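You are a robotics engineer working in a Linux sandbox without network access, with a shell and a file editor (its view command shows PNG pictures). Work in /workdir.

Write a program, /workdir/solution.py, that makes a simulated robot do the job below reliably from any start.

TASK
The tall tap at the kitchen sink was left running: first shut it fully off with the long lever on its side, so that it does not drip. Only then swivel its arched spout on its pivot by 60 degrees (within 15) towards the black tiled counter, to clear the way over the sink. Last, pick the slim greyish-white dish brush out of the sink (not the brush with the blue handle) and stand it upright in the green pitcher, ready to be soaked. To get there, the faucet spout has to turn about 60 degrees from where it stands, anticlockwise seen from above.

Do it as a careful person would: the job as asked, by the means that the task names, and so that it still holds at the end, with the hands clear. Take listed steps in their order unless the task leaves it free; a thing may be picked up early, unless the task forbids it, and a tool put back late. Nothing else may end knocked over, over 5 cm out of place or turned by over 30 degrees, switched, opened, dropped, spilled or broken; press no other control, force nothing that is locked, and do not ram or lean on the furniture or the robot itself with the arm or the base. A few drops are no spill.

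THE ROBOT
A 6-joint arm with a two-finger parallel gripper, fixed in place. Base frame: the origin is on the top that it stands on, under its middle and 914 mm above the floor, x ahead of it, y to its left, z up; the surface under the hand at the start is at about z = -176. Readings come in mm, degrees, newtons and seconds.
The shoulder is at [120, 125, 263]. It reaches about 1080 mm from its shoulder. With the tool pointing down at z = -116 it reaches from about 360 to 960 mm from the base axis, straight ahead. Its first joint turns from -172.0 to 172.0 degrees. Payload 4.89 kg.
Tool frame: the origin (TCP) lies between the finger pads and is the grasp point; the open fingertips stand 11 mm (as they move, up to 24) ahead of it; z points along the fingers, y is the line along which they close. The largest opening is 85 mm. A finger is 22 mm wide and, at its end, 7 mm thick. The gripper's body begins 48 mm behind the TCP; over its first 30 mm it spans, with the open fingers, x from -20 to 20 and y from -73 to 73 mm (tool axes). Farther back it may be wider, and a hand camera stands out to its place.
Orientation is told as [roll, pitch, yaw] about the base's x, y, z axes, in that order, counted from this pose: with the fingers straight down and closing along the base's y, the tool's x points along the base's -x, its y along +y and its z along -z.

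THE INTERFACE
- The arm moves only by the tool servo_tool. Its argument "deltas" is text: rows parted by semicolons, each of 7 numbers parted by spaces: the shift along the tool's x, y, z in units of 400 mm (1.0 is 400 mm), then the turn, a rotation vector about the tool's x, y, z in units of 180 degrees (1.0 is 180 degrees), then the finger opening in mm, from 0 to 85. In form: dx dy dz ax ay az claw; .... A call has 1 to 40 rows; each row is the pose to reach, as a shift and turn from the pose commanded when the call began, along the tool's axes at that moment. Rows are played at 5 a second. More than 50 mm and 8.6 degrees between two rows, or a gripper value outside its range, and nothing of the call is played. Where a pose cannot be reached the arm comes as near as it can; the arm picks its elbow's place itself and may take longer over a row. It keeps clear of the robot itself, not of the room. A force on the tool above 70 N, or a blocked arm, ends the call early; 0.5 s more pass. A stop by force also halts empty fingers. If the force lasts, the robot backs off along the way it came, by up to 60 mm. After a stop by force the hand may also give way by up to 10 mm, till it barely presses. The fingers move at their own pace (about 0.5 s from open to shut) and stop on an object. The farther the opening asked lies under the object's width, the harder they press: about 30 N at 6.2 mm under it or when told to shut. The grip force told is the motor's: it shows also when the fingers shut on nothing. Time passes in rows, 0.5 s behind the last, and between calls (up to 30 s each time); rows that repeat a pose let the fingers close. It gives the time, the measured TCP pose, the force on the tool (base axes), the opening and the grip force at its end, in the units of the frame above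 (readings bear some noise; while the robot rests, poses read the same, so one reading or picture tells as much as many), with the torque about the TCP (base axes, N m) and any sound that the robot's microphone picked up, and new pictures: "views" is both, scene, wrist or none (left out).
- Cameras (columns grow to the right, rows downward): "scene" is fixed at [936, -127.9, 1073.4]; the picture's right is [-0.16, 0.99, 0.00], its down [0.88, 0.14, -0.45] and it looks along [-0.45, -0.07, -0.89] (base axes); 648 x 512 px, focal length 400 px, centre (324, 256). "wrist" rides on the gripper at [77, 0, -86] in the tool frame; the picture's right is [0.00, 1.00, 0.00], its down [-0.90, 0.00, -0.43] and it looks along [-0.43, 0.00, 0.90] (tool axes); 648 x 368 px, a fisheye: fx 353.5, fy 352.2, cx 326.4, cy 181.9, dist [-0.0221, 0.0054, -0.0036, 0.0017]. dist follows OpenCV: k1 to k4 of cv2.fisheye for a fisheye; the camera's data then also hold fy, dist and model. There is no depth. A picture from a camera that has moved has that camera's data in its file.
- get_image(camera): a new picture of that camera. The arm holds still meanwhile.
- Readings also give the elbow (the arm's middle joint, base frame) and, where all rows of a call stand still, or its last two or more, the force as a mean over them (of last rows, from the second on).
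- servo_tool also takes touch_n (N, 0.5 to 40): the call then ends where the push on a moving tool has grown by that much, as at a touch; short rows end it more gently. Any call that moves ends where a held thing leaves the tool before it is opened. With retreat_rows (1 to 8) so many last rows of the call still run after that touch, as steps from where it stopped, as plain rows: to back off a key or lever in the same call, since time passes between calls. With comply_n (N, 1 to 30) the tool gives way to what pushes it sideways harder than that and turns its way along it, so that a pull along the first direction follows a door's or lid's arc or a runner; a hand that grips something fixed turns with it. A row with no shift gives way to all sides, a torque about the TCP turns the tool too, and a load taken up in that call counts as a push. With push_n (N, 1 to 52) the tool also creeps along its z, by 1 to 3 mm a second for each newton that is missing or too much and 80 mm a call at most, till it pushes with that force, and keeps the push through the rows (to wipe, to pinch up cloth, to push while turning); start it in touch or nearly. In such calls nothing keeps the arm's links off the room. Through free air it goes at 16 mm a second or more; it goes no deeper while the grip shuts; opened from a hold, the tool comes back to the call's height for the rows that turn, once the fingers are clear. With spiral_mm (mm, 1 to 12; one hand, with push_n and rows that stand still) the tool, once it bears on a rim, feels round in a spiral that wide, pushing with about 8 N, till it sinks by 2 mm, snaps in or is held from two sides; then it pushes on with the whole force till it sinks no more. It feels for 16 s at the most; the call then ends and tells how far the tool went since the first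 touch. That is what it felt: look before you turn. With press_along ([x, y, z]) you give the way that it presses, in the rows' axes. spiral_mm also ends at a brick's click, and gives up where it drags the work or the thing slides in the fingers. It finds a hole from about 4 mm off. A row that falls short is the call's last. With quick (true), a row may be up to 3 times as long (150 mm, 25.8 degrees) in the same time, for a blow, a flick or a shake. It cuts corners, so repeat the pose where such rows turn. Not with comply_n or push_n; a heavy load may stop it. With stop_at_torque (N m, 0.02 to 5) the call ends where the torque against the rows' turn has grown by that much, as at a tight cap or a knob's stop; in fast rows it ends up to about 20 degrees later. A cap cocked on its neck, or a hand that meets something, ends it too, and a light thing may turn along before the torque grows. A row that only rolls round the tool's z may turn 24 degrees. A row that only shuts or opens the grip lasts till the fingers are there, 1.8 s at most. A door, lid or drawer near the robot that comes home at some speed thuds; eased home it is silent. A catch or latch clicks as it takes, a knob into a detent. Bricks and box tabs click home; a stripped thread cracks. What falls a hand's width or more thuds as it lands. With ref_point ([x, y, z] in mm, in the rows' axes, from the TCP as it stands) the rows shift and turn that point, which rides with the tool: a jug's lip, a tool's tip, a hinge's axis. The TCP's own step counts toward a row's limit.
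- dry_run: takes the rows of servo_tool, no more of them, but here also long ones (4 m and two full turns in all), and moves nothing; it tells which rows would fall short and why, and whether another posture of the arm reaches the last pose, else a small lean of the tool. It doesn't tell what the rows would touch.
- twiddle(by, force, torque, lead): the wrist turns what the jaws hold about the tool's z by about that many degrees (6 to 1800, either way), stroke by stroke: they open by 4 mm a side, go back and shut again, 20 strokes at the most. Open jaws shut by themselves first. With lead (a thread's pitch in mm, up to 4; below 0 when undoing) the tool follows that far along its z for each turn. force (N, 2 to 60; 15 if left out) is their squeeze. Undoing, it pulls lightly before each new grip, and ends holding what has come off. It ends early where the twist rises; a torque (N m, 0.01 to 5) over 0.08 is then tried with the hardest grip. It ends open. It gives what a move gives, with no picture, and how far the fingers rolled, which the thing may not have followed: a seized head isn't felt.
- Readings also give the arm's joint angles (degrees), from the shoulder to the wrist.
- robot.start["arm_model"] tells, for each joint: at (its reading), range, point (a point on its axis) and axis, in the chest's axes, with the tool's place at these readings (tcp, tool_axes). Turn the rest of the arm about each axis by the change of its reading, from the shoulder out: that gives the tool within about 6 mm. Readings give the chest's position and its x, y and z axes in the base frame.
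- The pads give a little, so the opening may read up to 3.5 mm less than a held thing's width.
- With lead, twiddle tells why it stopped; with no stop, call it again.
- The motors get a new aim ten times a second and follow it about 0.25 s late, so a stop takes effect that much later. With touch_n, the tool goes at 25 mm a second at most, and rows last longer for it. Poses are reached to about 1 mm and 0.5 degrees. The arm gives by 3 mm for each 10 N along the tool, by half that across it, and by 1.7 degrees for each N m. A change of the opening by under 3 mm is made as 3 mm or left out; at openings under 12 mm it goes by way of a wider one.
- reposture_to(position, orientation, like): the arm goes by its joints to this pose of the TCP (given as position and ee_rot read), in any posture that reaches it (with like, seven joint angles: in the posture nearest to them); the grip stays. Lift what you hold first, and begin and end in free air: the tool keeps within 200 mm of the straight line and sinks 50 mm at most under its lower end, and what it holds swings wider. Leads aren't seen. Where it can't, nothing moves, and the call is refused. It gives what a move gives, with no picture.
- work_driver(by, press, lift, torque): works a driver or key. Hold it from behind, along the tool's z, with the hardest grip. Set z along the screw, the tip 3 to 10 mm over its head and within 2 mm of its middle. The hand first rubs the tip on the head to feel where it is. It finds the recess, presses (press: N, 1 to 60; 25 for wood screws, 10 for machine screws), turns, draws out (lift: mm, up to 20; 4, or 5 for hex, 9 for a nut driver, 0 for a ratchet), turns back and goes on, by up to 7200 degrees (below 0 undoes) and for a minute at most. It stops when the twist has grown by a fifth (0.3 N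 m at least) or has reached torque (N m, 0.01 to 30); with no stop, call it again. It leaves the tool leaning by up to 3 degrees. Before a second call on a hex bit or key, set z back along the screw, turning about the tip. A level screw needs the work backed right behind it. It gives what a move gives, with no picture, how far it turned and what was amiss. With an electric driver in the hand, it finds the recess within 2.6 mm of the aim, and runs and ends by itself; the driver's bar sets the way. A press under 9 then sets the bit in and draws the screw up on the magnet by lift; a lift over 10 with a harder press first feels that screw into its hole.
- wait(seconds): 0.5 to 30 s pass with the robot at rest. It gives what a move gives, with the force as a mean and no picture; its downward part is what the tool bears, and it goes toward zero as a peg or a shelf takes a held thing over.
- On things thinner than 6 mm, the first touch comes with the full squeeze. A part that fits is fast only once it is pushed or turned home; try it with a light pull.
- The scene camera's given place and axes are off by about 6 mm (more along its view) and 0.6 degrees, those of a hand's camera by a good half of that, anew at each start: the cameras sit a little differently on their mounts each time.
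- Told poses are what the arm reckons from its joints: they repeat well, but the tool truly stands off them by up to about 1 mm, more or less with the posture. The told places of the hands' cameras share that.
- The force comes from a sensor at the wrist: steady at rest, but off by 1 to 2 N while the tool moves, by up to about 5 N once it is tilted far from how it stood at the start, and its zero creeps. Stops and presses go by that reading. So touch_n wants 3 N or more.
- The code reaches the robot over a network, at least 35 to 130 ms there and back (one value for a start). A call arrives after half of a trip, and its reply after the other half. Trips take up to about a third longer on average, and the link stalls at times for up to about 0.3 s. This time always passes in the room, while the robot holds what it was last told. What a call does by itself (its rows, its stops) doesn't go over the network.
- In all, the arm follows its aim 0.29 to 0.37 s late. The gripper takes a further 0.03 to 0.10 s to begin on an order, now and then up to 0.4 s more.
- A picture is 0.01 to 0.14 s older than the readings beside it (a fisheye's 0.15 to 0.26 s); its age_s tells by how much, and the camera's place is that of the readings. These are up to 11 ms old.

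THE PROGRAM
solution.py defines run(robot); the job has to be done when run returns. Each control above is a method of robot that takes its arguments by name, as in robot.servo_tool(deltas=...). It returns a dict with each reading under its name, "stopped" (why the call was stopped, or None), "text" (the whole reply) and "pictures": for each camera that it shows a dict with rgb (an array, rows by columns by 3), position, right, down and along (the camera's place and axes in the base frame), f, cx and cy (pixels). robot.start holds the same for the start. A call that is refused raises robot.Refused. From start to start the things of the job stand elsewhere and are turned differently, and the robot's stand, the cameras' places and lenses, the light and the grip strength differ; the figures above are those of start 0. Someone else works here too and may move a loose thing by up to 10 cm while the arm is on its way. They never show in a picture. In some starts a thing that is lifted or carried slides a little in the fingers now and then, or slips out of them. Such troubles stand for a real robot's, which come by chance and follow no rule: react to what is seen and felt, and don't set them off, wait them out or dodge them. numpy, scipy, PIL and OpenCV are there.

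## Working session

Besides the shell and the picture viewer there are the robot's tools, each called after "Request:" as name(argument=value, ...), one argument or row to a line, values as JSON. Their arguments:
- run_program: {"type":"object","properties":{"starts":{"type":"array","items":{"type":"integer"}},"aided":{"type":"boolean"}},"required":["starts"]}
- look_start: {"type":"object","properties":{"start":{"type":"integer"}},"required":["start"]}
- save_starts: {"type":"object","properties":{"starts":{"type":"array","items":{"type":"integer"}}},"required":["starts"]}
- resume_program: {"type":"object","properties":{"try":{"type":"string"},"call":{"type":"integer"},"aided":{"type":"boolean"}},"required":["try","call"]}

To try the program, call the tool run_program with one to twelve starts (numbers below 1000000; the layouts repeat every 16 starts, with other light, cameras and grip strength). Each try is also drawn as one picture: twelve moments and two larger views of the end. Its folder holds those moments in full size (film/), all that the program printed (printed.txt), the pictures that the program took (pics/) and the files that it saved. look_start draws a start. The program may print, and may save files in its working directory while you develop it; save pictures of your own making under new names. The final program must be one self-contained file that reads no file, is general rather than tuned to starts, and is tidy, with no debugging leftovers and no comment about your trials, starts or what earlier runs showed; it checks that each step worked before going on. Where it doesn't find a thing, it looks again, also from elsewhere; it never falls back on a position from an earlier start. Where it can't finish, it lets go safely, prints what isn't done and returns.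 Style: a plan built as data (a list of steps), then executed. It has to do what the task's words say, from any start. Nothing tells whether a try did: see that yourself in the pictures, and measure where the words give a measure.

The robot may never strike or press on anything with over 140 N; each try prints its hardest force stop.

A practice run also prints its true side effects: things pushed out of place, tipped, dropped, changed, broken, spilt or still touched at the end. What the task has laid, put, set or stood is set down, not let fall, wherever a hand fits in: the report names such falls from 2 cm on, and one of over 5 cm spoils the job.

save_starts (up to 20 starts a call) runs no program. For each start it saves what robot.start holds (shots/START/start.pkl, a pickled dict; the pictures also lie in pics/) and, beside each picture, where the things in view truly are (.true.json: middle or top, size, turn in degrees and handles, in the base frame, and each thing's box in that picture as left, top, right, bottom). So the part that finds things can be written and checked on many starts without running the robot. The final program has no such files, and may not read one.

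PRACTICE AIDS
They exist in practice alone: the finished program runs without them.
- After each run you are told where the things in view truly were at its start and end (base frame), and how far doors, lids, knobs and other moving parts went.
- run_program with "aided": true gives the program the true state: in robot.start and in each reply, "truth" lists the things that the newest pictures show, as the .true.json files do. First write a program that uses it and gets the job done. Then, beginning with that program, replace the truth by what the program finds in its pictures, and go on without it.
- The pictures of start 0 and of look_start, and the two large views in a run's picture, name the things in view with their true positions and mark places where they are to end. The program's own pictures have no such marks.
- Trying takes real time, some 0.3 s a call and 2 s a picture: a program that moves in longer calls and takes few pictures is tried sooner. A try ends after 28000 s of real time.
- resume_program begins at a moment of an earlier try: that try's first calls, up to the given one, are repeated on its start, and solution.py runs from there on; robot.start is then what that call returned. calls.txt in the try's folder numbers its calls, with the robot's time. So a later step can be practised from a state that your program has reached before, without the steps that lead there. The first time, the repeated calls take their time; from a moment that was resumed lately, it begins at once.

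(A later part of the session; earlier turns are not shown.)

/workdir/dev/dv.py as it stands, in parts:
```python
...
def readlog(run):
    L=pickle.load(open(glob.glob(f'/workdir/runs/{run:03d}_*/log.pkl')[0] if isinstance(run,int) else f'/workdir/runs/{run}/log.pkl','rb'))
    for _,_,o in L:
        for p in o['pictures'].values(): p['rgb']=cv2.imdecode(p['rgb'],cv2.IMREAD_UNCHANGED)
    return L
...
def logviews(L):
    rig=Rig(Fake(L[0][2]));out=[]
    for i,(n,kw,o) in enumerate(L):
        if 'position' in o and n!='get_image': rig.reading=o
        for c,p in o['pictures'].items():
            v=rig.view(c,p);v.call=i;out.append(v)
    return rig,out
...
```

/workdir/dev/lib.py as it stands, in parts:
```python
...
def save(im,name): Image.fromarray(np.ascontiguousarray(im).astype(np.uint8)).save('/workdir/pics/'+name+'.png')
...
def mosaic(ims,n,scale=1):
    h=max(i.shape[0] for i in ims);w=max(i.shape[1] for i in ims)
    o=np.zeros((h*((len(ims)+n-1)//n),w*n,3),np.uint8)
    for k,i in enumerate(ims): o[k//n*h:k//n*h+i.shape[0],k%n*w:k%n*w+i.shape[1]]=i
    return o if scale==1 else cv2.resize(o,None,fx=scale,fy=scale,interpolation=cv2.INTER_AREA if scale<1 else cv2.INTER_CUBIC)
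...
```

Request:
run_program(
  starts=[1,2,3,4,6,7,8,9],
)

```text
start 1: the program ran to its end; ended at 128 s after 64 calls; force stops 0; side effects: none; picture: runs/009_start1/film.png
truly, at the start (base frame, mm): faucet lever middle [517.0, -396.0, 82.0], turned to 45.0 degrees (shut 0.0, open 45.0); faucet spout middle [610.0, -276.0, 315.0], turned to 0.0 degrees (shut 0.0, open 60.0); dish brush middle [692.0, -190.0, -166.0], turned -90.0 degrees; stoneware pitcher middle [846.0, -184.0, -85.0], turned -41.0 degrees; jade plant middle [301.0, -495.0, 492.0], turned -90.0 degrees; sink window right sash middle [292.0, -618.0, 718.0], turned to 0.0 degrees (shut 0.0, open 40.0); sink window right crank middle [110.0, -555.0, 355.0], turned to 0.0 degrees (shut 0.0, open 720.0)
truly, at the end (base frame, mm): faucet lever middle [517.0, -390.0, 84.0], turned to 0.0 degrees (shut 0.0, open 45.0); faucet spout middle [514.0, -329.0, 315.0], turned to 57.3 degrees (shut 0.0, open 60.0); dish brush middle [819.0, -163.0, -35.0], turned -30.0 degrees; stoneware pitcher middle [846.0, -184.0, -85.0], turned -41.0 degrees; soap dispenser pump middle [885.0, -400.0, 168.0], slid to -0.0 (shut 0.0, open 13.0); soap dispenser middle [875.0, -400.0, 78.0], turned 180.0 degrees; soap tray middle [830.0, -400.0, 14.0], turned -90.0 degrees; mint plant middle [681.0, -500.0, 412.0], turned -90.0 degrees; pothos cutting middle [941.0, -476.0, 426.0], turned -90.0 degrees
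truly, parts that move: faucet lever turns from 0 (shut) to 45 (open) degrees: 45 at the start, -0 to 45 on the way, 0 at the end; faucet spout turns from 0 (shut) to 60 (open) degrees: 0 at the start, 0 to 57.3 on the way, 57.3 at the end; sink window right sash turns from 0 (shut) to 40 (open) degrees: 0 at the start, 0 to 0 on the way, 0 at the end; sink window right crank turns from 0 (shut) to 720 (open) degrees: 0 at the start, 0 to 0 on the way, 0 at the end; drinking water lever turns from 0 (shut) to 60 (open) degrees: 0 at the start, 0 to 0 on the way, 0 at the end; soap dispenser pump slides from 0 (shut) to 13 (open) mm: -0 at the start, -0 to -0 on the way, -0 at the end; sink window left crank turns from 0 (shut) to 720 (open) degrees: 0 at the start, 0 to 0 on the way, 0 at the end; left tip-out tray turns from 0 (shut) to 40 (open) degrees: -0 at the start, -0 to -0 on the way, -0 at the end
  -171. ] -90.0 next 0.33
  35 servo_tool {} 79.0 [699.5, -93.6, -81.7] [-1.5, -0.2, -0.6] [-0.01, -0.22, 0.06] 32.0 0.0 None
  37 servo_tool {'touch_n': 5} 82.5 [699.5, -93.5, -141.7] [-0.5, 0.2, 0.3] [-0.04, -0.09, 0.04] 32.0 0.1 None
  38 servo_tool {'touch_n': 4} 84.9 [699.9, -93.5, -150.4] [-1.4, 0.6, 0.0] [-0.1, -0.19, 0.06] 32.0 0.0 stopped in row 9: the force on the tool changed by as much as was asked; the commanded pose now lies on the row's line, as far along as the tool got
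touch [0.2 0.  1.1] s allow a turn about the tool's z of: [280.0, -70.0]
chest position: [0.1, -0.0, 262.9]
chest axes: [[1.0, 0.0, 0.0], [0.0, 1.0, 0.0], [0.0, 0.0, 1.0]]
stopped in row 9: the force on the tool changed by as much as was asked; the commanded pose now lies on the row's line, as far along as the tool got
  39 servo_tool {} 86.1 [699.8, -93.3, -148.3] [-1.2, 0.0, -0.5] [-0.05, -0.18, 0.04] 32.0 0.1 None
  41 servo_tool {} 88.2 [699.9, -93.3, -148.2] [-1.2, 0.1, -0.3] [-0.06, -0.19, 0.07] 12.1 24.4 None
[-44.3   0.1  12.9] [ 1.  -0.   0.3] [-0.  8.  0.]
  43 servo_tool {} 90.3 [699.8, -93.3, -108.1] [-0.6, 0.5, -1.2] [-0.05, -0.1, 0.02] 12.1 25.0 None
  45 servo_tool {} 93.0 [699.8, -93.9, 71.6] [-1.0, 0.1, -1.1] [0.02, -0.15, 0.03] 12.1 24.8 None
(-30, 8) 38.914804585212195
  46 servo_tool {} 97.7 [835.2, -180.0, 271.1] [0.0, 0.2, -1.1] [-0.07, -0.05, -0.01] 12.1 24.4 None
pitcher 0.46 [220. 221.   0.]
  48 servo_tool {} 101.5 [834.7, -179.6, 270.7] [0.9, -0.6, -5.9] [-0.21, -0.5, -0.04] 12.1 25.3 None
pitcher 0.64 [217. 217.   0.]
  51 servo_tool {'touch_n': 4} 109.1 [824.2, -173.4, 124.2] [1.7, -1.5, -5.4] [-0.12, -0.39, 0.01] 12.1 24.7 None
pitcher 0.29 [223. 218.   0.]
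  53 servo_tool {'touch_n': 4} 112.6 [824.3, -173.3, 74.0] [1.2, -0.9, -4.7] [-0.12, -0.35, -0.02] 12.1 25.2 None
  54 servo_tool {'touch_n': 3} 115.6 [824.1, -173.7, 62.9] [1.0, -1.1, -4.0] [-0.14, -0.44, 0.0] 12.1 24.9 stopped in row 12: the force on the tool changed by as much as was asked; the commanded pose now lies on the row's line, as far along as the tool got
touch [-0.4 -1.1 -1.3]
  57 servo_tool {} 117.6 [824.1, -173.7, 62.9] [0.9, -0.8, -4.4] [-0.12, -0.4, -0.02] 44.9 0.0 None
  59 servo_tool {} 120.3 [768.2, -140.4, 91.0] [1.1, -1.1, -4.8] [-0.14, -0.42, -0.02] 44.9 0.1 None
  61 servo_tool {} 122.8 [768.2, -140.6, 240.6] [0.4, -1.2, -5.5] [-0.18, -0.54, 0.05] 44.9 0.0 None
  62 servo_tool {} 127.8 [746.5, -136.2, 275.3] [-0.8, -0.3, -1.7] [-0.05, -0.16, 0.01] 84.6 0.0 None
None

start 2: the program ran to its end; ended at 126 s after 65 calls; force stops 0; side effects: none; picture: runs/009_start2/film.png
truly, at the start (base frame, mm): faucet lever middle [517.0, -396.0, 82.0], turned to 45.0 degrees (shut 0.0, open 45.0); faucet spout middle [610.0, -276.0, 315.0], turned to 0.0 degrees (shut 0.0, open 60.0); dish brush middle [692.0, -190.0, -166.0], turned -90.0 degrees; stoneware pitcher middle [823.0, -160.0, -85.0], turned -72.0 degrees; jade plant middle [301.0, -495.0, 492.0], turned -90.0 degrees; sink window right sash middle [292.0, -618.0, 718.0], turned to 0.0 degrees (shut 0.0, open 40.0); sink window right crank middle [110.0, -555.0, 355.0], turned to 0.0 degrees (shut 0.0, open 720.0); mint plant middle [681.0, -500.0, 412.0], turned -90.0 degrees
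truly, at the end (base frame, mm): faucet lever middle [517.0, -390.0, 84.0], turned to 0.0 degrees (shut 0.0, open 45.0); faucet spout middle [513.0, -330.0, 315.0], turned to 58.0 degrees (shut 0.0, open 60.0); dish brush middle [806.0, -137.0, -35.0], turned -14.0 degrees; stoneware pitcher middle [823.0, -160.0, -85.0], turned -72.0 degrees; soap dispenser pump middle [885.0, -400.0, 168.0], slid to -0.0 (shut 0.0, open 13.0); soap dispenser middle [875.0, -400.0, 78.0], turned 180.0 degrees; soap tray middle [830.0, -400.0, 14.0], turned -90.0 degrees; mint plant middle [681.0, -500.0, 412.0], turned -90.0 degrees
truly, parts that move: faucet lever turns from 0 (shut) to 45 (open) degrees: 45 at the start, -0 to 45 on the way, 0 at the end; faucet spout turns from 0 (shut) to 60 (open) degrees: 0 at the start, 0 to 58 on the way, 58 at the end; sink window right sash turns from 0 (shut) to 40 (open) degrees: 0 at the start, 0 to 0 on the way, 0 at the end; sink window right crank turns from 0 (shut) to 720 (open) degrees: 0 at the start, 0 to 0 on the way, 0 at the end; drinking water lever turns from 0 (shut) to 60 (open) degrees: 0 at the start, 0 to 0 on the way, 0 at the end; soap dispenser pump slides from 0 (shut) to 13 (open) mm: -0 at the start, -0 to -0 on the way, -0 at the end
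 334.  -171. ] -90.0 next 0.32
  36 servo_tool {} 78.8 [699.3, -94.1, -82.0] [-0.9, 0.3, 0.8] [0.01, -0.12, 0.05] 31.6 0.1 None
  38 servo_tool {'touch_n': 5} 82.3 [699.4, -94.0, -142.3] [-0.4, 0.2, 0.5] [0.01, -0.05, 0.04] 31.6 0.2 None
  39 servo_tool {'touch_n': 4} 84.5 [699.8, -94.0, -150.0] [-0.5, 0.4, 0.8] [-0.02, -0.03, 0.03] 31.6 0.2 stopped in row 8: the force on the tool changed by as much as was asked; the commanded pose now lies on the row's line, as far along as the tool got
touch [-0.2  0.3  1.8] ts allow a turn about the tool's z of: [280.0, -70.0]
chest position: [0.1, 0.2, 263.0]
chest axes: [[1.0, 0.0, 0.0], [0.0, 1.0, 0.0], [0.0, 0.0, 1.0]]
stopped in row 8: the force on the tool changed by as much as was asked; the commanded pose now lies on the row's line, as far along as the tool got
  40 servo_tool {} 85.6 [699.7, -94.0, -148.2] [-0.9, 0.6, 0.3] [-0.05, -0.14, 0.04] 31.6 0.1 None
  42 servo_tool {} 87.4 [699.7, -94.0, -148.1] [-1.1, 0.6, 0.3] [-0.06, -0.17, 0.06] 11.9 38.0 None
[-44.3  -0.1  13.4] [ 1.  -0.   0.3] [ 0.  8. -0.]
  44 servo_tool {} 89.4 [699.2, -93.9, -108.0] [-1.3, 0.7, -0.8] [-0.02, -0.19, 0.05] 11.9 37.9 None
  46 servo_tool {} 92.0 [698.9, -94.2, 72.2] [-0.6, 0.5, -0.8] [0.02, -0.08, 0.02] 11.9 37.9 None
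(-15, 8) 38.99670253751211
  47 servo_tool {} 96.2 [826.3, -150.0, 270.7] [0.8, 0.0, -0.1] [-0.03, 0.05, -0.01] 11.9 37.7 None
pitcher 0.49 [208. 251.   0.]
  49 servo_tool {} 100.2 [825.5, -150.3, 271.2] [-3.9, 0.7, -3.8] [-0.2, -0.6, 0.05] 11.9 37.9 None
pitcher 0.38 [205. 247.   0.]
  52 servo_tool {'touch_n': 4} 107.9 [813.0, -147.4, 123.7] [-3.4, 1.1, -3.6] [-0.2, -0.55, 0.01] 11.9 37.9 None
pitcher 0.09 [213. 255.   0.]
  54 servo_tool {'touch_n': 4} 111.3 [813.4, -147.6, 73.8] [-2.9, 1.0, -3.6] [-0.21, -0.53, -0.01] 11.9 38.0 None
  55 servo_tool {'touch_n': 3} 114.1 [813.7, -147.6, 62.8] [-2.4, 0.9, -2.8] [-0.24, -0.61, -0.04] 11.9 38.3 stopped in row 11: the force on the tool changed by as much as was asked; the commanded pose now lies on the row's line, as far along as the tool got
touch [-0.  -0.9 -1.2]
  58 servo_tool {} 116.2 [813.7, -147.6, 62.7] [-2.9, 1.2, -3.1] [-0.22, -0.52, -0.04] 44.7 0.0 None
  60 servo_tool {} 118.6 [751.2, -130.6, 90.5] [-3.4, 1.4, -3.7] [-0.23, -0.62, -0.05] 44.7 0.0 None
  62 servo_tool {} 121.0 [751.1, -130.5, 240.7] [-3.5, 1.7, -3.4] [-0.26, -0.58, -0.1] 44.7 0.0 None
  63 servo_tool {} 125.6 [733.5, -108.4, 274.2] [-1.9, 0.3, 0.0] [-0.02, -0.23, 0.13] 85.3 0.0 None
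None

start 3: the program ran to its end; ended at 126 s after 65 calls; force stops 0; side effects: none; picture: runs/009_start3/film.png
truly, at the start (base frame, mm): faucet lever middle [517.0, -396.0, 82.0], turned to 45.0 degrees (shut 0.0, open 45.0); faucet spout middle [610.0, -276.0, 315.0], turned to 0.0 degrees (shut 0.0, open 60.0); dish brush middle [692.0, -190.0, -166.0], turned -90.0 degrees; stoneware pitcher middle [849.0, -150.0, -85.0], turned 51.0 degrees
truly, at the end (base frame, mm): faucet lever middle [517.0, -390.0, 84.0], turned to 0.0 degrees (shut 0.0, open 45.0); faucet spout middle [512.0, -332.0, 315.0], turned to 59.3 degrees (shut 0.0, open 60.0); dish brush middle [826.0, -166.0, -35.0], turned -14.0 degrees; stoneware pitcher middle [849.0, -150.0, -85.0], turned 51.0 degrees; soap dispenser pump middle [885.0, -400.0, 168.0], slid to -0.0 (shut 0.0, open 13.0); soap dispenser middle [875.0, -400.0, 78.0], turned 180.0 degrees; soap tray middle [830.0, -400.0, 14.0], turned -90.0 degrees; mint plant middle [681.0, -500.0, 412.0], turned -90.0 degrees; pothos cutting middle [941.0, -476.0, 426.0], turned -90.0 degrees
truly, parts that move: faucet lever turns from 0 (shut) to 45 (open) degrees: 45 at the start, -0 to 45 on the way, 0 at the end; faucet spout turns from 0 (shut) to 60 (open) degrees: 0 at the start, -0.2 to 59.3 on the way, 59.3 at the end; drinking water lever turns from 0 (shut) to 60 (open) degrees: 0 at the start, 0 to 0 on the way, 0 at the end; soap dispenser pump slides from 0 (shut) to 13 (open) mm: -0 at the start, -0 to -0 on the way, -0 at the end; sink window right crank turns from 0 (shut) to 720 (open) degrees: 0 at the start, 0 to 0 on the way, 0 at the end; sink window right sash turns from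 0 (shut) to 40 (open) degrees: 0 at the start, 0 to 0 on the way, 0 at the end; right tip-out tray turns from 0 (shut) to 40 (open) degrees: -0 at the start, -0 to -0 on the way, -0 at the end; sink window left crank turns from 0 (shut) to 720 (open) degrees: 0 at the start, 0 to 0 on the way, 0 at the end
 31.9 0.0 None
  37 servo_tool {'touch_n': 5} 80.3 [698.6, -92.3, -141.7] [0.1, -0.4, -1.5] [-0.01, -0.02, 0.01] 31.9 0.2 None
  38 servo_tool {'touch_n': 4} 82.5 [699.6, -91.9, -149.8] [-0.4, -0.5, -0.9] [0.01, -0.06, 0.03] 31.9 0.1 stopped in row 8: the force on the tool changed by as much as was asked; the commanded pose now lies on the row's line, as far along as the tool got
touch [1.2 1.3 2.1] s allow a turn about the tool's z of: [280.0, -70.0]
chest position: [-0.1, 0.0, 262.9]
chest axes: [[1.0, 0.0, 0.0], [0.0, 1.0, 0.0], [0.0, 0.0, 1.0]]
stopped in row 8: the force on the tool changed by as much as was asked; the commanded pose now lies on the row's line, as far along as the tool got
  39 servo_tool {} 83.7 [699.3, -91.8, -147.8] [-0.1, -0.6, -1.8] [0.01, -0.04, 0.02] 31.9 0.1 None
  41 servo_tool {} 85.5 [698.7, -92.2, -147.2] [0.4, -1.1, -1.3] [0.07, 0.03, -0.01] 12.0 41.0 None
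[-43.9   0.4  14.6] [ 1.  -0.   0.3] [0. 8. 0.]
  43 servo_tool {} 87.5 [697.8, -91.8, -107.4] [-0.1, -0.5, -2.4] [0.06, -0.04, 0.0] 12.0 41.1 None
  45 servo_tool {} 90.2 [697.1, -91.7, 72.7] [0.1, -0.9, -2.6] [0.12, -0.01, -0.01] 12.0 40.6 None
(-15, 8) 31.781109113767897
  46 servo_tool {} 94.4 [842.0, -177.7, 271.7] [-1.0, -0.1, -1.0] [-0.01, -0.23, 0.01] 12.0 40.8 None
pitcher 0.45 [228. 223.   0.]
  48 servo_tool {} 98.6 [841.4, -177.8, 271.0] [-2.5, -3.8, -6.6] [-0.07, -1.0, 0.67] 12.0 40.5 None
  49 wait {'seconds': 0.5} 99.6 [841.5, -177.7, 271.2] [-2.1, -3.8, -6.5] [-0.07, -0.96, 0.65] 12.0 40.7 None
pitcher 0.26 [220. 230.   0.]
  52 servo_tool {'touch_n': 4} 107.1 [832.0, -174.7, 125.1] [-2.2, -3.6, -5.9] [-0.06, -0.89, 0.63] 12.0 40.4 None
pitcher 0.09 [232. 222.   0.]
  54 servo_tool {'touch_n': 4} 110.8 [831.4, -174.5, 75.4] [-2.1, -3.7, -5.9] [-0.06, -0.9, 0.65] 12.0 40.7 None
  55 servo_tool {'touch_n': 3} 113.6 [832.5, -175.6, 65.2] [-2.0, -3.7, -5.2] [-0.1, -0.96, 0.63] 12.0 40.7 stopped in row 11: the force on the tool changed by as much as was asked; the commanded pose now lies on the row's line, as far along as the tool got
touch [ 2.  -1.3  0.4]
  58 servo_tool {} 115.6 [832.6, -175.5, 65.3] [-1.9, -3.6, -5.6] [-0.07, -0.9, 0.62] 45.6 0.1 None
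  60 servo_tool {} 118.2 [769.5, -158.5, 92.4] [-1.8, -4.0, -6.2] [-0.06, -0.97, 0.66] 45.6 0.1 None
  62 servo_tool {} 120.7 [769.4, -158.0, 242.7] [-2.4, -4.2, -6.6] [-0.07, -1.06, 0.7] 45.6 0.0 None
  63 servo_tool {} 125.3 [751.3, -135.5, 274.6] [-0.5, -1.7, -3.8] [-0.04, -0.27, 0.11] 85.3 0.1 None
None

start 4: the program ran to its end; ended at 123 s after 64 calls; force stops 0; side effects: none; picture: runs/009_start4/film.png
truly, at the start (base frame, mm): faucet lever middle [517.0, -396.0, 82.0], turned to 45.0 degrees (shut 0.0, open 45.0); faucet spout middle [610.0, -276.0, 315.0], turned to 0.0 degrees (shut 0.0, open 60.0); dish brush middle [692.0, -190.0, -166.0], turned -90.0 degrees; stoneware pitcher middle [935.0, -148.0, -85.0], turned -58.0 degrees
truly, at the end (base frame, mm): faucet lever middle [517.0, -390.0, 84.0], turned to 0.0 degrees (shut 0.0, open 45.0); faucet spout middle [513.0, -330.0, 315.0], turned to 58.0 degrees (shut 0.0, open 60.0); dish brush middle [921.0, -129.0, -35.0], turned -15.0 degrees; stoneware pitcher middle [935.0, -148.0, -85.0], turned -58.0 degrees; soap dispenser pump middle [885.0, -400.0, 168.0], slid to -0.0 (shut 0.0, open 13.0); soap dispenser middle [875.0, -400.0, 78.0], turned 180.0 degrees; soap tray middle [830.0, -400.0, 14.0], turned -90.0 degrees; pothos cutting middle [941.0, -475.0, 426.0], turned -90.0 degrees; sink stopper middle [1005.0, -400.0, 19.0], turned -90.0 degrees
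truly, parts that move: faucet lever turns from 0 (shut) to 45 (open) degrees: 45 at the start, -0 to 45 on the way, 0 at the end; faucet spout turns from 0 (shut) to 60 (open) degrees: 0 at the start, 0 to 58 on the way, 58 at the end; drinking water lever turns from 0 (shut) to 60 (open) degrees: 0 at the start, 0 to 0 on the way, 0 at the end; sink window right crank turns from 0 (shut) to 720 (open) degrees: 0 at the start, 0 to 0 on the way, 0 at the end; soap dispenser pump slides from 0 (shut) to 13 (open) mm: -0 at the start, -0 to -0 on the way, -0 at the end; sink window right sash turns from 0 (shut) to 40 (open) degrees: 0 at the start, 0 to 0 on the way, 0 at the end; left tip-out tray turns from 0 (shut) to 40 (open) degrees: -0 at the start, -0 to -0 on the way, -0 at the end; right tip-out tray turns from 0 (shut) to 40 (open) degrees: -0 at the start, -0 to -0 on the way, -0 at the end
32.3 0.2 None
brush 0.53 [  92.6  336.1 -171. ] -92.0 next 0.30
  35 servo_tool {} 75.5 [699.0, -93.6, -80.9] [0.9, 0.7, 1.1] [-0.06, 0.09, -0.02] 32.3 0.1 None
  37 servo_tool {'touch_n': 5} 79.2 [699.2, -94.5, -141.6] [1.2, 0.4, 1.0] [0.01, 0.14, -0.04] 32.3 0.1 None
  38 servo_tool {'touch_n': 4} 81.5 [699.4, -95.0, -150.0] [0.9, 1.0, 1.1] [-0.06, 0.1, -0.01] 32.3 0.1 stopped in row 9: the force on the tool changed by as much as was asked; the commanded pose now lies on the row's line, as far along as the tool got
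touch [ 0.3 -1.6  1. ] s allow a turn about the tool's z of: [280.0, -70.0]
chest position: [0.0, -0.1, 262.9]
chest axes: [[1.0, 0.0, 0.0], [0.0, 1.0, 0.0], [0.0, 0.0, 1.0]]
stopped in row 9: the force on the tool changed by as much as was asked; the commanded pose now lies on the row's line, as far along as the tool got
  39 servo_tool {} 82.6 [699.7, -95.0, -147.7] [1.5, 0.6, 0.1] [-0.07, 0.17, -0.06] 32.3 0.2 None
  41 servo_tool {} 84.6 [699.7, -95.0, -147.6] [1.3, 0.7, 0.0] [-0.09, 0.13, -0.02] 12.0 38.2 None
[-46.    0.5  12.5] [1.  0.  0.3] [-0.  8.  0.]
  43 servo_tool {} 86.5 [699.9, -94.6, -107.7] [0.9, 0.5, -1.0] [0.01, 0.09, -0.04] 12.0 37.5 None
  45 servo_tool {} 89.2 [699.9, -94.2, 72.3] [0.8, 0.4, -0.6] [0.01, 0.09, -0.03] 12.0 38.0 None
(-15, 8) 37.056727412329096
  46 servo_tool {} 93.4 [931.2, -138.2, 269.7] [0.7, -0.2, -1.3] [0.02, 0.01, 0.0] 12.0 38.2 None
pitcher 0.54 [313. 261.   0.]
  48 servo_tool {} 97.2 [928.8, -139.2, 270.1] [1.8, 0.0, 0.1] [0.16, 0.13, -0.03] 12.0 37.8 None
pitcher 0.35 [315. 260.   0.]
  51 servo_tool {'touch_n': 4} 104.8 [916.7, -136.0, 123.0] [1.7, -0.6, 0.2] [0.19, 0.15, 0.05] 12.0 37.7 None
pitcher 0.00 [-299.   94.    0.]
  53 servo_tool {'touch_n': 4} 108.3 [916.8, -136.1, 73.6] [1.2, 0.1, 0.5] [0.16, 0.15, -0.02] 12.0 37.7 None
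  54 servo_tool {'touch_n': 3} 111.3 [916.9, -136.3, 62.2] [1.6, 0.1, 1.7] [0.15, 0.12, -0.04] 12.0 38.0 stopped in row 12: the force on the tool changed by as much as was asked; the commanded pose now lies on the row's line, as far along as the tool got
touch [ 0.7 -0.6 -0.7]
  57 servo_tool {} 113.2 [917.0, -136.3, 62.2] [1.5, 0.2, 0.8] [0.15, 0.14, -0.05] 45.6 0.0 None
  59 servo_tool {} 115.8 [855.5, -119.2, 90.0] [2.4, -0.3, -0.1] [0.16, 0.08, -0.02] 45.6 0.1 None
  61 servo_tool {} 118.2 [855.9, -119.2, 240.3] [1.6, 0.2, -0.1] [0.12, 0.04, -0.05] 45.6 0.0 None
  62 servo_tool {} 122.7 [837.0, -97.0, 275.9] [1.9, 0.5, 0.0] [0.0, 0.21, -0.12] 85.3 0.1 None
None

start 6: the program ran to its end; ended at 134 s after 66 calls; force stops 0; side effects: none; picture: runs/009_start6/film.png
truly, at the start (base frame, mm): faucet lever middle [85.0, -575.0, 82.0], turned to 45.0 degrees (shut 0.0, open 45.0); faucet spout middle [236.0, -556.0, 315.0], turned to 0.0 degrees (shut 0.0, open 60.0); dish brush middle [355.0, -553.0, -166.0], turned -135.0 degrees; stoneware pitcher middle [472.0, -716.0, -85.0], turned -10.0 degrees
truly, at the end (base frame, mm): faucet lever middle [90.0, -570.0, 84.0], turned to 0.0 degrees (shut 0.0, open 45.0); faucet spout middle [129.0, -526.0, 315.0], turned to 58.5 degrees (shut 0.0, open 60.0); dish brush middle [457.0, -702.0, -35.0], turned -105.0 degrees; stoneware pitcher middle [472.0, -716.0, -85.0], turned -10.0 degrees; soap dispenser pump middle [343.0, -838.0, 168.0], slid to -0.0 (shut 0.0, open 13.0); soap dispenser middle [336.0, -831.0, 78.0], turned 135.0 degrees; soap tray middle [304.0, -799.0, 14.0], turned -135.0 degrees; mint plant middle [128.0, -765.0, 412.0], turned -135.0 degrees; pothos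 cutting middle [330.0, -931.0, 426.0], turned -135.0 degrees; sink stopper middle [428.0, -923.0, 19.0], turned -135.0 degrees; bottle brush middle [539.0, -1036.0, 123.0], turned -94.0 degrees; sink window left crank middle [353.0, -1067.0, 355.0], turned to 0.0 degrees (shut 0.0, open 720.0)
truly, parts that move: faucet lever turns from 0 (shut) to 45 (open) degrees: 45 at the start, -0 to 45 on the way, 0 at the end; faucet spout turns from 0 (shut) to 60 (open) degrees: 0 at the start, 0 to 58.5 on the way, 58.5 at the end; drinking water lever turns from 0 (shut) to 60 (open) degrees: 0 at the start, 0 to 0 on the way, 0 at the end; soap dispenser pump slides from 0 (shut) to 13 (open) mm: -0 at the start, -0 to -0 on the way, -0 at the end; sink window right crank turns from 0 (shut) to 720 (open) degrees: 0 at the start, 0 to 0 on the way, 0 at the end; right tip-out tray turns from 0 (shut) to 40 (open) degrees: -0 at the start, -0 to -0 on the way, -0 at the end; sink window left crank turns from 0 (shut) to 720 (open) degrees: 0 at the start, 0 to 0 on the way, 0 at the end
] [0.14, 0.0, 0.01] 32.0 0.1 None
  38 servo_tool {'touch_n': 4} 85.3 [427.8, -490.7, -150.3] [-0.3, -0.3, 1.2] [0.06, -0.06, 0.03] 32.0 0.4 stopped in row 10: the force on the tool changed by as much as was asked; the commanded pose now lies on the row's line, as far along as the tool got
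touch [ 1.  -0.1  1.5] s allow a turn about the tool's z of: [280.0, -70.0]
chest position: [0.0, 0.2, 263.0]
chest axes: [[1.0, 0.0, 0.0], [0.0, 1.0, 0.0], [0.0, 0.0, 1.0]]
stopped in row 10: the force on the tool changed by as much as was asked; the commanded pose now lies on the row's line, as far along as the tool got
  39 servo_tool {} 86.5 [426.7, -490.2, -148.4] [-0.1, -0.6, 0.4] [0.08, -0.05, 0.03] 32.0 0.1 None
  41 servo_tool {} 88.4 [426.8, -490.2, -148.2] [-0.1, -0.4, 0.5] [0.07, -0.03, 0.02] 12.0 20.4 None
[-44.9  -0.1  13.1] [1.  0.  0.3] [-0.  8. -0.]
  43 servo_tool {} 90.5 [425.7, -489.3, -108.4] [0.1, -0.6, -0.4] [0.13, -0.05, 0.0] 12.0 20.1 None
  45 servo_tool {} 93.2 [424.8, -488.3, 71.4] [-0.5, -0.6, -0.4] [0.13, -0.13, 0.02] 12.0 19.1 None
(-60, 8) 26.182108832025506
  46 servo_tool {} 98.9 [439.9, -719.6, 270.5] [0.3, -0.2, -0.7] [-0.03, 0.07, 0.01] 12.0 20.3 None
pitcher 0.51 [264. 154.   0.]
  48 servo_tool {} 103.0 [440.1, -718.0, 269.8] [-0.8, -0.8, 1.1] [0.16, -0.19, 0.15] 12.0 19.9 None
  49 wait {'seconds': 0.5} 104.2 [440.1, -718.0, 269.8] [-1.0, -0.9, 1.1] [0.17, -0.2, 0.17] 12.0 20.4 None
  50 servo_tool {} 105.4 [441.6, -719.5, 270.4] [-1.1, -0.9, 0.6] [0.13, -0.18, 0.17] 12.0 19.9 None
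pitcher 0.22 [267. 174.   0.]
  53 servo_tool {'touch_n': 4} 113.2 [445.6, -707.7, 123.7] [-1.1, -0.8, 1.0] [0.14, -0.19, 0.2] 12.0 19.8 None
pitcher 0.00 [-299.   94.    0.]
  55 servo_tool {'touch_n': 4} 116.9 [445.3, -707.6, 73.7] [-0.9, -0.8, 1.1] [0.16, -0.18, 0.17] 12.0 20.0 None
  56 servo_tool {'touch_n': 3} 120.1 [446.1, -708.4, 61.8] [-1.0, -0.8, 2.3] [0.1, -0.19, 0.19] 12.0 19.7 stopped in row 13: the force on the tool changed by as much as was asked; the commanded pose now lies on the row's line, as far along as the tool got
touch [ 2.1 -0.4 -1.5]
  59 servo_tool {} 122.4 [446.1, -708.5, 61.8] [-1.2, -0.9, 1.4] [0.15, -0.2, 0.19] 44.9 0.1 None
  61 servo_tool {} 125.1 [462.4, -645.7, 88.8] [-1.0, -0.9, 1.5] [0.15, -0.19, 0.16] 44.9 0.0 None
  63 servo_tool {} 127.7 [462.3, -645.6, 238.7] [-0.9, -0.6, 1.5] [0.13, -0.18, 0.16] 44.9 0.1 None
  64 servo_tool {} 133.3 [412.6, -629.1, 274.4] [-0.3, -0.8, 0.4] [0.12, -0.09, 0.04] 84.9 0.0 None
None

start 7: the program ran to its end; ended at 127 s after 64 calls; force stops 0; side effects: none; picture: runs/009_start7/film.png
truly, at the start (base frame, mm): faucet lever middle [517.0, -396.0, 82.0], turned to 45.0 degrees (shut 0.0, open 45.0); faucet spout middle [610.0, -276.0, 315.0], turned to 0.0 degrees (shut 0.0, open 60.0); dish brush middle [692.0, -190.0, -166.0], turned -90.0 degrees; stoneware pitcher middle [828.0, -71.0, -85.0], turned 5.0 degrees; jade plant middle [301.0, -495.0, 492.0], turned -90.0 degrees; sink window right sash middle [292.0, -618.0, 718.0], turned to 0.0 degrees (shut 0.0, open 40.0); sink window right crank middle [110.0, -555.0, 355.0], turned to 0.0 degrees (shut 0.0, open 720.0)
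truly, at the end (base frame, mm): faucet lever middle [517.0, -390.0, 84.0], turned to 0.0 degrees (shut 0.0, open 45.0); faucet spout middle [514.0, -329.0, 315.0], turned to 57.6 degrees (shut 0.0, open 60.0); dish brush middle [790.0, -69.0, -35.0], turned 9.0 degrees; stoneware pitcher middle [828.0, -71.0, -85.0], turned 5.0 degrees; soap dispenser pump middle [885.0, -400.0, 168.0], slid to -0.0 (shut 0.0, open 13.0)
truly, parts that move: faucet lever turns from 0 (shut) to 45 (open) degrees: 45 at the start, -0 to 45 on the way, 0 at the end; faucet spout turns from 0 (shut) to 60 (open) degrees: 0 at the start, 0 to 57.6 on the way, 57.6 at the end; sink window right sash turns from 0 (shut) to 40 (open) degrees: 0 at the start, 0 to 0 on the way, 0 at the end; sink window right crank turns from 0 (shut) to 720 (open) degrees: 0 at the start, 0 to 0 on the way, 0 at the end; drinking water lever turns from 0 (shut) to 60 (open) degrees: 0 at the start, 0 to 0 on the way, 0 at the end; soap dispenser pump slides from 0 (shut) to 13 (open) mm: -0 at the start, -0 to -0 on the way, -0 at the end; left tip-out tray turns from 0 (shut) to 40 (open) degrees: -0 at the start, -0 to -0 on the way, -0 at the end
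one
brush 0.47 [  89.   335.5 -171. ] -90.0 next 0.26
  35 servo_tool {} 79.2 [696.0, -111.5, -82.6] [-0.4, -0.2, 1.1] [0.07, 0.0, 0.02] 32.4 0.1 None
  37 servo_tool {'touch_n': 5} 82.7 [696.4, -111.6, -142.2] [-0.6, -0.2, 0.9] [0.04, -0.06, 0.03] 32.4 0.0 None
  38 servo_tool {'touch_n': 4} 84.5 [696.0, -111.6, -148.1] [0.2, -0.2, 1.6] [0.03, 0.07, 0.0] 32.4 0.0 stopped in row 6: the force on the tool changed by as much as was asked; the commanded pose now lies on the row's line, as far along as the tool got
touch [-0.5  0.1  4.3] ts allow a turn about the tool's z of: [280.0, -60.0]
chest position: [0.1, 0.2, 263.0]
chest axes: [[1.0, 0.0, 0.0], [0.0, 1.0, 0.0], [0.0, 0.0, 1.0]]
stopped in row 6: the force on the tool changed by as much as was asked; the commanded pose now lies on the row's line, as far along as the tool got
  39 servo_tool {} 85.7 [695.8, -111.3, -146.2] [-0.6, 0.4, 0.0] [-0.04, -0.08, 0.01] 32.4 0.0 None
  41 servo_tool {} 87.7 [695.8, -111.3, -146.2] [-0.2, 0.1, 0.3] [-0.01, -0.01, 0.02] 12.1 30.6 None
[-60.    0.4  20.6] [1.  0.  0.1] [ 0.1  7.9 -1.4]
  43 servo_tool {} 89.7 [695.7, -111.1, -106.8] [-0.2, 0.4, -0.5] [0.01, -0.03, -0.01] 12.1 30.8 None
  45 servo_tool {} 92.3 [694.8, -110.9, 73.0] [0.2, -0.5, -0.3] [0.16, 0.02, 0.01] 12.1 31.1 None
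(0, 8) 23.379591524089676
  46 servo_tool {} 96.3 [810.5, -81.6, 252.6] [0.1, -0.2, -0.4] [0.01, -0.04, 0.0] 12.1 30.2 None
pitcher 0.50 [191. 322.   0.]
  48 servo_tool {} 100.7 [806.0, -75.5, 252.2] [-0.6, -1.3, -0.5] [0.01, 0.02, 0.19] 12.1 31.1 None
pitcher 0.21 [157. 356.   0.]
  51 servo_tool {'touch_n': 4} 108.2 [794.2, -75.8, 105.5] [-0.4, -1.3, 0.2] [0.03, 0.14, 0.2] 12.1 31.2 None
pitcher 0.37 [201. 314.   0.]
  53 servo_tool {'touch_n': 4} 111.6 [794.1, -75.8, 55.2] [-0.3, -0.8, -0.1] [0.0, 0.12, 0.12] 12.1 31.2 None
  54 servo_tool {'touch_n': 3} 114.3 [794.5, -75.7, 45.7] [0.1, -1.2, -0.1] [0.0, -0.05, 0.18] 12.1 30.6 stopped in row 10: the force on the tool changed by as much as was asked; the commanded pose now lies on the row's line, as far along as the tool got
touch [-0.   0.1 -0.1]
  57 servo_tool {} 116.4 [794.5, -75.7, 45.7] [-0.6, -1.4, -0.1] [0.02, 0.01, 0.23] 44.8 0.0 None
  59 servo_tool {} 118.8 [725.4, -75.0, 61.1] [-0.5, -1.4, 0.3] [0.03, 0.08, 0.21] 44.8 0.0 None
  61 servo_tool {} 121.3 [724.7, -75.2, 211.2] [-1.0, -1.4, -0.6] [0.03, -0.07, 0.2] 44.8 0.1 None
  62 servo_tool {} 126.7 [714.5, -35.3, 274.7] [-0.3, 0.1, 0.8] [0.05, 0.02, 0.05] 84.8 0.1 None
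None

start 8: the program ran to its end; ended at 125 s after 64 calls; force stops 0; side effects: none; picture: runs/009_start8/film.png
truly, at the start (base frame, mm): faucet lever middle [517.0, -396.0, 82.0], turned to 45.0 degrees (shut 0.0, open 45.0); faucet spout middle [610.0, -276.0, 315.0], turned to 0.0 degrees (shut 0.0, open 60.0); dish brush middle [692.0, -190.0, -166.0], turned -90.0 degrees; stoneware pitcher middle [845.0, -152.0, -85.0], turned 40.0 degrees
truly, at the end (base frame, mm): faucet lever middle [517.0, -390.0, 84.0], turned to 0.0 degrees (shut 0.0, open 45.0); faucet spout middle [514.0, -329.0, 315.0], turned to 57.5 degrees (shut 0.0, open 60.0); dish brush middle [815.0, -159.0, -35.0], turned -30.0 degrees; stoneware pitcher middle [845.0, -152.0, -85.0], turned 40.0 degrees; soap dispenser pump middle [885.0, -400.0, 168.0], slid to -0.0 (shut 0.0, open 13.0); soap dispenser middle [875.0, -400.0, 78.0], turned 180.0 degrees; soap tray middle [830.0, -400.0, 14.0], turned -90.0 degrees; mint plant middle [681.0, -500.0, 412.0], turned -90.0 degrees; pothos cutting middle [941.0, -475.0, 426.0], turned -90.0 degrees
truly, parts that move: faucet lever turns from 0 (shut) to 45 (open) degrees: 45 at the start, -0 to 45 on the way, 0 at the end; faucet spout turns from 0 (shut) to 60 (open) degrees: 0 at the start, 0 to 57.5 on the way, 57.5 at the end; drinking water lever turns from 0 (shut) to 60 (open) degrees: 0 at the start, 0 to 0 on the way, 0 at the end; soap dispenser pump slides from 0 (shut) to 13 (open) mm: -0 at the start, -0 to -0 on the way, -0 at the end; sink window right crank turns from 0 (shut) to 720 (open) degrees: 0 at the start, 0 to 0 on the way, 0 at the end; sink window right sash turns from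 0 (shut) to 40 (open) degrees: 0 at the start, 0 to 0 on the way, 0 at the end; sink window left crank turns from 0 (shut) to 720 (open) degrees: 0 at the start, 0 to 0 on the way, 0 at the end
89.  334. -171.] -90.0 next 0.26
  35 servo_tool {} 76.6 [698.6, -91.9, -82.6] [0.2, 0.5, -0.7] [-0.11, 0.05, -0.01] 31.7 0.0 None
  37 servo_tool {'touch_n': 5} 80.2 [698.4, -92.0, -142.9] [0.1, 0.3, -0.8] [-0.1, 0.04, -0.01] 31.7 0.0 None
  38 servo_tool {'touch_n': 4} 82.4 [698.8, -91.8, -150.9] [-0.2, 0.3, -0.1] [-0.05, 0.0, 0.01] 31.7 0.1 stopped in row 8: the force on the tool changed by as much as was asked; the commanded pose now lies on the row's line, as far along as the tool got
touch [ 0.  -0.1  1.8] ts allow a turn about the tool's z of: [280.0, -70.0]
chest position: [0.1, 0.0, 263.0]
chest axes: [[1.0, 0.0, 0.0], [0.0, 1.0, 0.0], [0.0, 0.0, 1.0]]
stopped in row 8: the force on the tool changed by as much as was asked; the commanded pose now lies on the row's line, as far along as the tool got
  39 servo_tool {} 83.6 [698.5, -91.8, -149.1] [0.0, 0.2, -0.5] [-0.07, 0.02, -0.02] 31.7 0.1 None
  41 servo_tool {} 85.4 [698.5, -91.8, -149.0] [0.4, 0.2, -0.3] [-0.05, 0.09, -0.01] 11.9 34.8 None
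[-44.7  -0.3  13.4] [ 1.  -0.   0.3] [0. 8. 0.]
  43 servo_tool {} 87.4 [698.3, -91.5, -108.9] [-0.3, 0.4, -1.7] [-0.04, -0.03, 0.0] 11.9 35.1 None
  45 servo_tool {} 90.1 [697.5, -91.0, 70.5] [0.0, 0.1, -1.9] [-0.02, 0.0, -0.03] 11.9 35.2 None
(-30, 8) 38.11977519512324
  46 servo_tool {} 94.7 [830.6, -175.1, 269.3] [0.0, 0.3, -1.1] [-0.08, -0.04, -0.03] 11.9 34.5 None
pitcher 0.58 [218. 222.   0.]
  48 servo_tool {} 98.7 [829.8, -174.5, 269.5] [1.4, 0.3, -2.1] [-0.27, 0.0, -0.14] 11.9 34.7 None
pitcher 0.59 [215. 219.   0.]
  51 servo_tool {'touch_n': 4} 106.2 [819.0, -169.1, 122.9] [1.3, -0.2, -2.5] [-0.27, -0.04, -0.08] 11.9 35.3 None
pitcher 0.25 [221. 217.   0.]
  53 servo_tool {'touch_n': 4} 109.8 [818.9, -168.9, 72.2] [1.1, -0.1, -2.2] [-0.26, -0.02, -0.11] 11.9 34.5 None
  54 servo_tool {'touch_n': 3} 112.4 [818.6, -169.1, 62.5] [1.3, -0.7, -1.1] [-0.25, -0.1, -0.05] 11.9 34.9 stopped in row 10: the force on the tool changed by as much as was asked; the commanded pose now lies on the row's line, as far along as the tool got
touch [-1.  -0.1 -0.2]
  57 servo_tool {} 114.4 [818.7, -169.1, 62.5] [1.1, -0.1, -1.6] [-0.24, -0.04, -0.08] 44.9 0.0 None
  59 servo_tool {} 117.0 [762.2, -136.7, 89.8] [1.3, -0.6, -2.3] [-0.25, -0.09, -0.07] 44.9 0.1 None
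  61 servo_tool {} 119.4 [762.2, -136.6, 239.9] [1.8, -0.2, -2.1] [-0.29, -0.05, -0.14] 44.9 0.1 None
  62 servo_tool {} 124.4 [741.3, -132.1, 273.9] [1.2, -0.5, -1.3] [-0.06, 0.13, -0.08] 84.8 0.2 None
None

start 9: the program ran to its end; ended at 123 s after 64 calls; force stops 0; side effects: none; picture: runs/009_start9/film.png
truly, at the start (base frame, mm): faucet lever middle [517.0, -396.0, 82.0], turned to 45.0 degrees (shut 0.0, open 45.0); faucet spout middle [610.0, -276.0, 315.0], turned to 0.0 degrees (shut 0.0, open 60.0); dish brush middle [692.0, -190.0, -166.0], turned -90.0 degrees; stoneware pitcher middle [824.0, -138.0, -85.0], turned 180.0 degrees; jade plant middle [301.0, -495.0, 492.0], turned -90.0 degrees; mint plant middle [681.0, -500.0, 412.0], turned -90.0 degrees; sink window right sash middle [292.0, -618.0, 718.0], turned to 0.0 degrees (shut 0.0, open 40.0); sink window right crank middle [110.0, -555.0, 355.0], turned to 0.0 degrees (shut 0.0, open 720.0)
truly, at the end (base frame, mm): faucet lever middle [517.0, -390.0, 84.0], turned to 0.0 degrees (shut 0.0, open 45.0); faucet spout middle [514.0, -329.0, 315.0], turned to 57.5 degrees (shut 0.0, open 60.0); dish brush middle [831.0, -136.0, -35.0], turned -15.0 degrees; stoneware pitcher middle [824.0, -138.0, -85.0], turned 180.0 degrees; soap dispenser pump middle [885.0, -400.0, 168.0], slid to -0.0 (shut 0.0, open 13.0); soap dispenser middle [875.0, -400.0, 78.0], turned 180.0 degrees; soap tray middle [830.0, -400.0, 14.0], turned -90.0 degrees; mint plant middle [681.0, -500.0, 412.0], turned -90.0 degrees
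truly, parts that move: faucet lever turns from 0 (shut) to 45 (open) degrees: 45 at the start, 0 to 45 on the way, 0 at the end; faucet spout turns from 0 (shut) to 60 (open) degrees: 0 at the start, -0.1 to 57.5 on the way, 57.5 at the end; sink window right sash turns from 0 (shut) to 40 (open) degrees: 0 at the start, 0 to 0 on the way, 0 at the end; sink window right crank turns from 0 (shut) to 720 (open) degrees: 0 at the start, 0 to 0 on the way, 0 at the end; drinking water lever turns from 0 (shut) to 60 (open) degrees: 0 at the start, 0 to 0 on the way, 0 at the end; soap dispenser pump slides from 0 (shut) to 13 (open) mm: -0 at the start, -0 to -0 on the way, -0 at the end
.5 -171. ] -90.0 next 0.30
  35 servo_tool {} 76.9 [699.3, -94.4, -81.3] [-0.2, 0.1, 0.1] [-0.02, -0.01, 0.01] 31.9 0.0 None
  37 servo_tool {'touch_n': 5} 80.5 [699.1, -94.3, -141.5] [-0.4, 0.2, -0.4] [-0.04, -0.09, 0.03] 31.9 0.0 None
  38 servo_tool {'touch_n': 4} 82.9 [699.5, -93.8, -150.5] [-0.6, 0.1, 0.0] [0.01, -0.06, 0.04] 31.9 0.1 stopped in row 9: the force on the tool changed by as much as was asked; the commanded pose now lies on the row's line, as far along as the tool got
touch [0.9 0.9 1.5]  allow a turn about the tool's z of: [280.0, -70.0]
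chest position: [-0.0, -0.1, 263.1]
chest axes: [[1.0, 0.0, 0.0], [0.0, 1.0, 0.0], [0.0, 0.0, 1.0]]
stopped in row 9: the force on the tool changed by as much as was asked; the commanded pose now lies on the row's line, as far along as the tool got
  39 servo_tool {} 84.0 [699.5, -94.1, -147.8] [-0.6, 0.0, -0.8] [-0.02, -0.08, 0.01] 31.9 0.2 None
  41 servo_tool {} 85.7 [699.5, -94.1, -147.7] [-0.4, -0.1, -0.4] [-0.03, -0.03, 0.02] 12.1 40.2 None
[-44.1   0.9  14.1] [ 1.  -0.   0.3] [0. 8. 0.]
  43 servo_tool {} 87.6 [699.4, -94.2, -107.4] [-0.3, -0.1, -1.2] [0.03, -0.02, 0.0] 12.1 40.2 None
  45 servo_tool {} 90.2 [698.8, -93.9, 72.9] [-0.5, 0.5, -1.2] [-0.01, -0.06, 0.01] 12.1 39.9 None
(-15, 8) 39.332993123384355
  46 servo_tool {} 94.3 [853.6, -148.0, 271.6] [-0.5, 0.3, -0.6] [-0.04, -0.13, -0.01] 12.1 39.1 None
pitcher 0.52 [234. 251.   0.]
  48 servo_tool {} 98.0 [849.3, -147.9, 271.2] [-2.1, 2.0, -1.3] [-0.16, -0.19, -0.2] 12.1 40.2 None
pitcher 0.51 [240. 253.   0.]
  51 servo_tool {'touch_n': 4} 105.5 [836.9, -145.7, 125.0] [-2.3, 2.0, -1.3] [-0.15, -0.21, -0.16] 12.1 39.6 None
pitcher 0.13 [240. 258.   0.]
  53 servo_tool {'touch_n': 4} 109.1 [837.3, -145.5, 74.0] [-2.0, 1.8, -1.3] [-0.15, -0.21, -0.16] 12.1 39.7 None
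  54 servo_tool {'touch_n': 3} 112.0 [837.2, -145.3, 62.4] [-1.9, 1.7, 0.0] [-0.14, -0.27, -0.17] 12.1 39.6 stopped in row 12: the force on the tool changed by as much as was asked; the commanded pose now lies on the row's line, as far along as the tool got
touch [-0.3  0.2 -1.8]
  57 servo_tool {} 113.8 [837.3, -145.3, 62.4] [-2.2, 2.0, -0.5] [-0.12, -0.17, -0.19] 45.5 0.1 None
  59 servo_tool {} 116.2 [775.4, -128.4, 89.6] [-1.5, 1.8, -1.0] [-0.14, -0.2, -0.2] 45.5 0.1 None
  61 servo_tool {} 118.5 [775.5, -128.5, 239.5] [-2.2, 2.4, -1.1] [-0.18, -0.25, -0.24] 45.5 0.1 None
  62 servo_tool {} 123.0 [758.7, -106.1, 274.9] [-1.3, 0.8, -1.1] [-0.17, -0.21, 0.03] 85.1 0.1 None
None
```

```bash
cd /workdir/dev; grep -h '^th -\|^th 2\|lever seen\|^brush.*\|^pitcher' ../runs/009_start[167]/printed.txt | cut -c1-90 | paste - - - | head -24; python - <<'EOF'
from dv import *
ims=[]
for s in(1,3,6,7):
    L=readlog(f'009_start{s}');rig,V=logviews(L)
    W=[v for v in V if v.name=='wrist'];ims+=[W[i].rgb for i in(-7,-4,-1)]
lib.save(lib.mosaic(ims,3,.8),'a')
EOF
```

```text
th 2 [-0.3  0.9  2.2] [-0.7  5.6  8.5] tang -9.3	th -3 [-0.5  1.3  2.1] [-0.8  5.2  8.1] tang -9.0	th -8 [-0.7  2.1  2.6] [-0.6  9.  11. ] tang -12.8
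lever seen (np.float64(0.5), np.float64(0.21661340852367073))	lever seen (np.float64(0.5), np.float64(0.29242902407101373))	brush 0.87 [  89.  334. -171.] -90.0 next 0.37
pitcher 0.68 [222. 221.   0.]	brush 0.50 [  87.5  337.  -171. ] -90.0 next 0.33	pitcher 0.46 [220. 221.   0.]
pitcher 0.64 [217. 217.   0.]	pitcher 0.29 [223. 218.   0.]	th 2 [-0.7  1.4  2.6] [-0.4  5.7  8. ] tang -8.8
th -3 [-0.   1.7  1.3] [1.2 5.8 5.2] tang -5.9	th -8 [-0.   2.4  1.3] [ 1.3 10.   5.1] tang -7.6	lever seen (np.float64(3.0), np.float64(0.18658532301667452))
lever seen (np.float64(1.0), np.float64(0.2680334000958474))	brush 0.78 [  89.  334. -171.] -90.0 next 0.35	pitcher 0.79 [264. 153.   0.]
brush 0.51 [  92.5  334.6 -171. ] -92.0 next 0.44	pitcher 0.51 [264. 154.   0.]	pitcher 0.22 [267. 174.   0.]
pitcher 0.00 [-299.   94.    0.]	th 2 [-0.2  0.1  3.2] [-2.   2.7 11.5] tang -11.3	th -3 [-0.1  0.2  3.2] [-1.2  5.9 11.3] tang -12.0
th -8 [-1.5  1.9  5.8] [-4.6 11.  20.1] tang -22.7	lever seen (np.float64(-0.5), np.float64(0.2314719034711613))	lever seen (np.float64(-1.0), np.float64(0.28495384630028336))
brush 0.70 [  89.   335.5 -171. ] -90.0 next 0.24	pitcher 0.70 [195. 316.   0.]	brush 0.47 [  89.   335.5 -171. ] -90.0 next 0.26
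pitcher 0.50 [191. 322.   0.]	pitcher 0.21 [157. 356.   0.]	pitcher 0.37 [201. 314.   0.]
```

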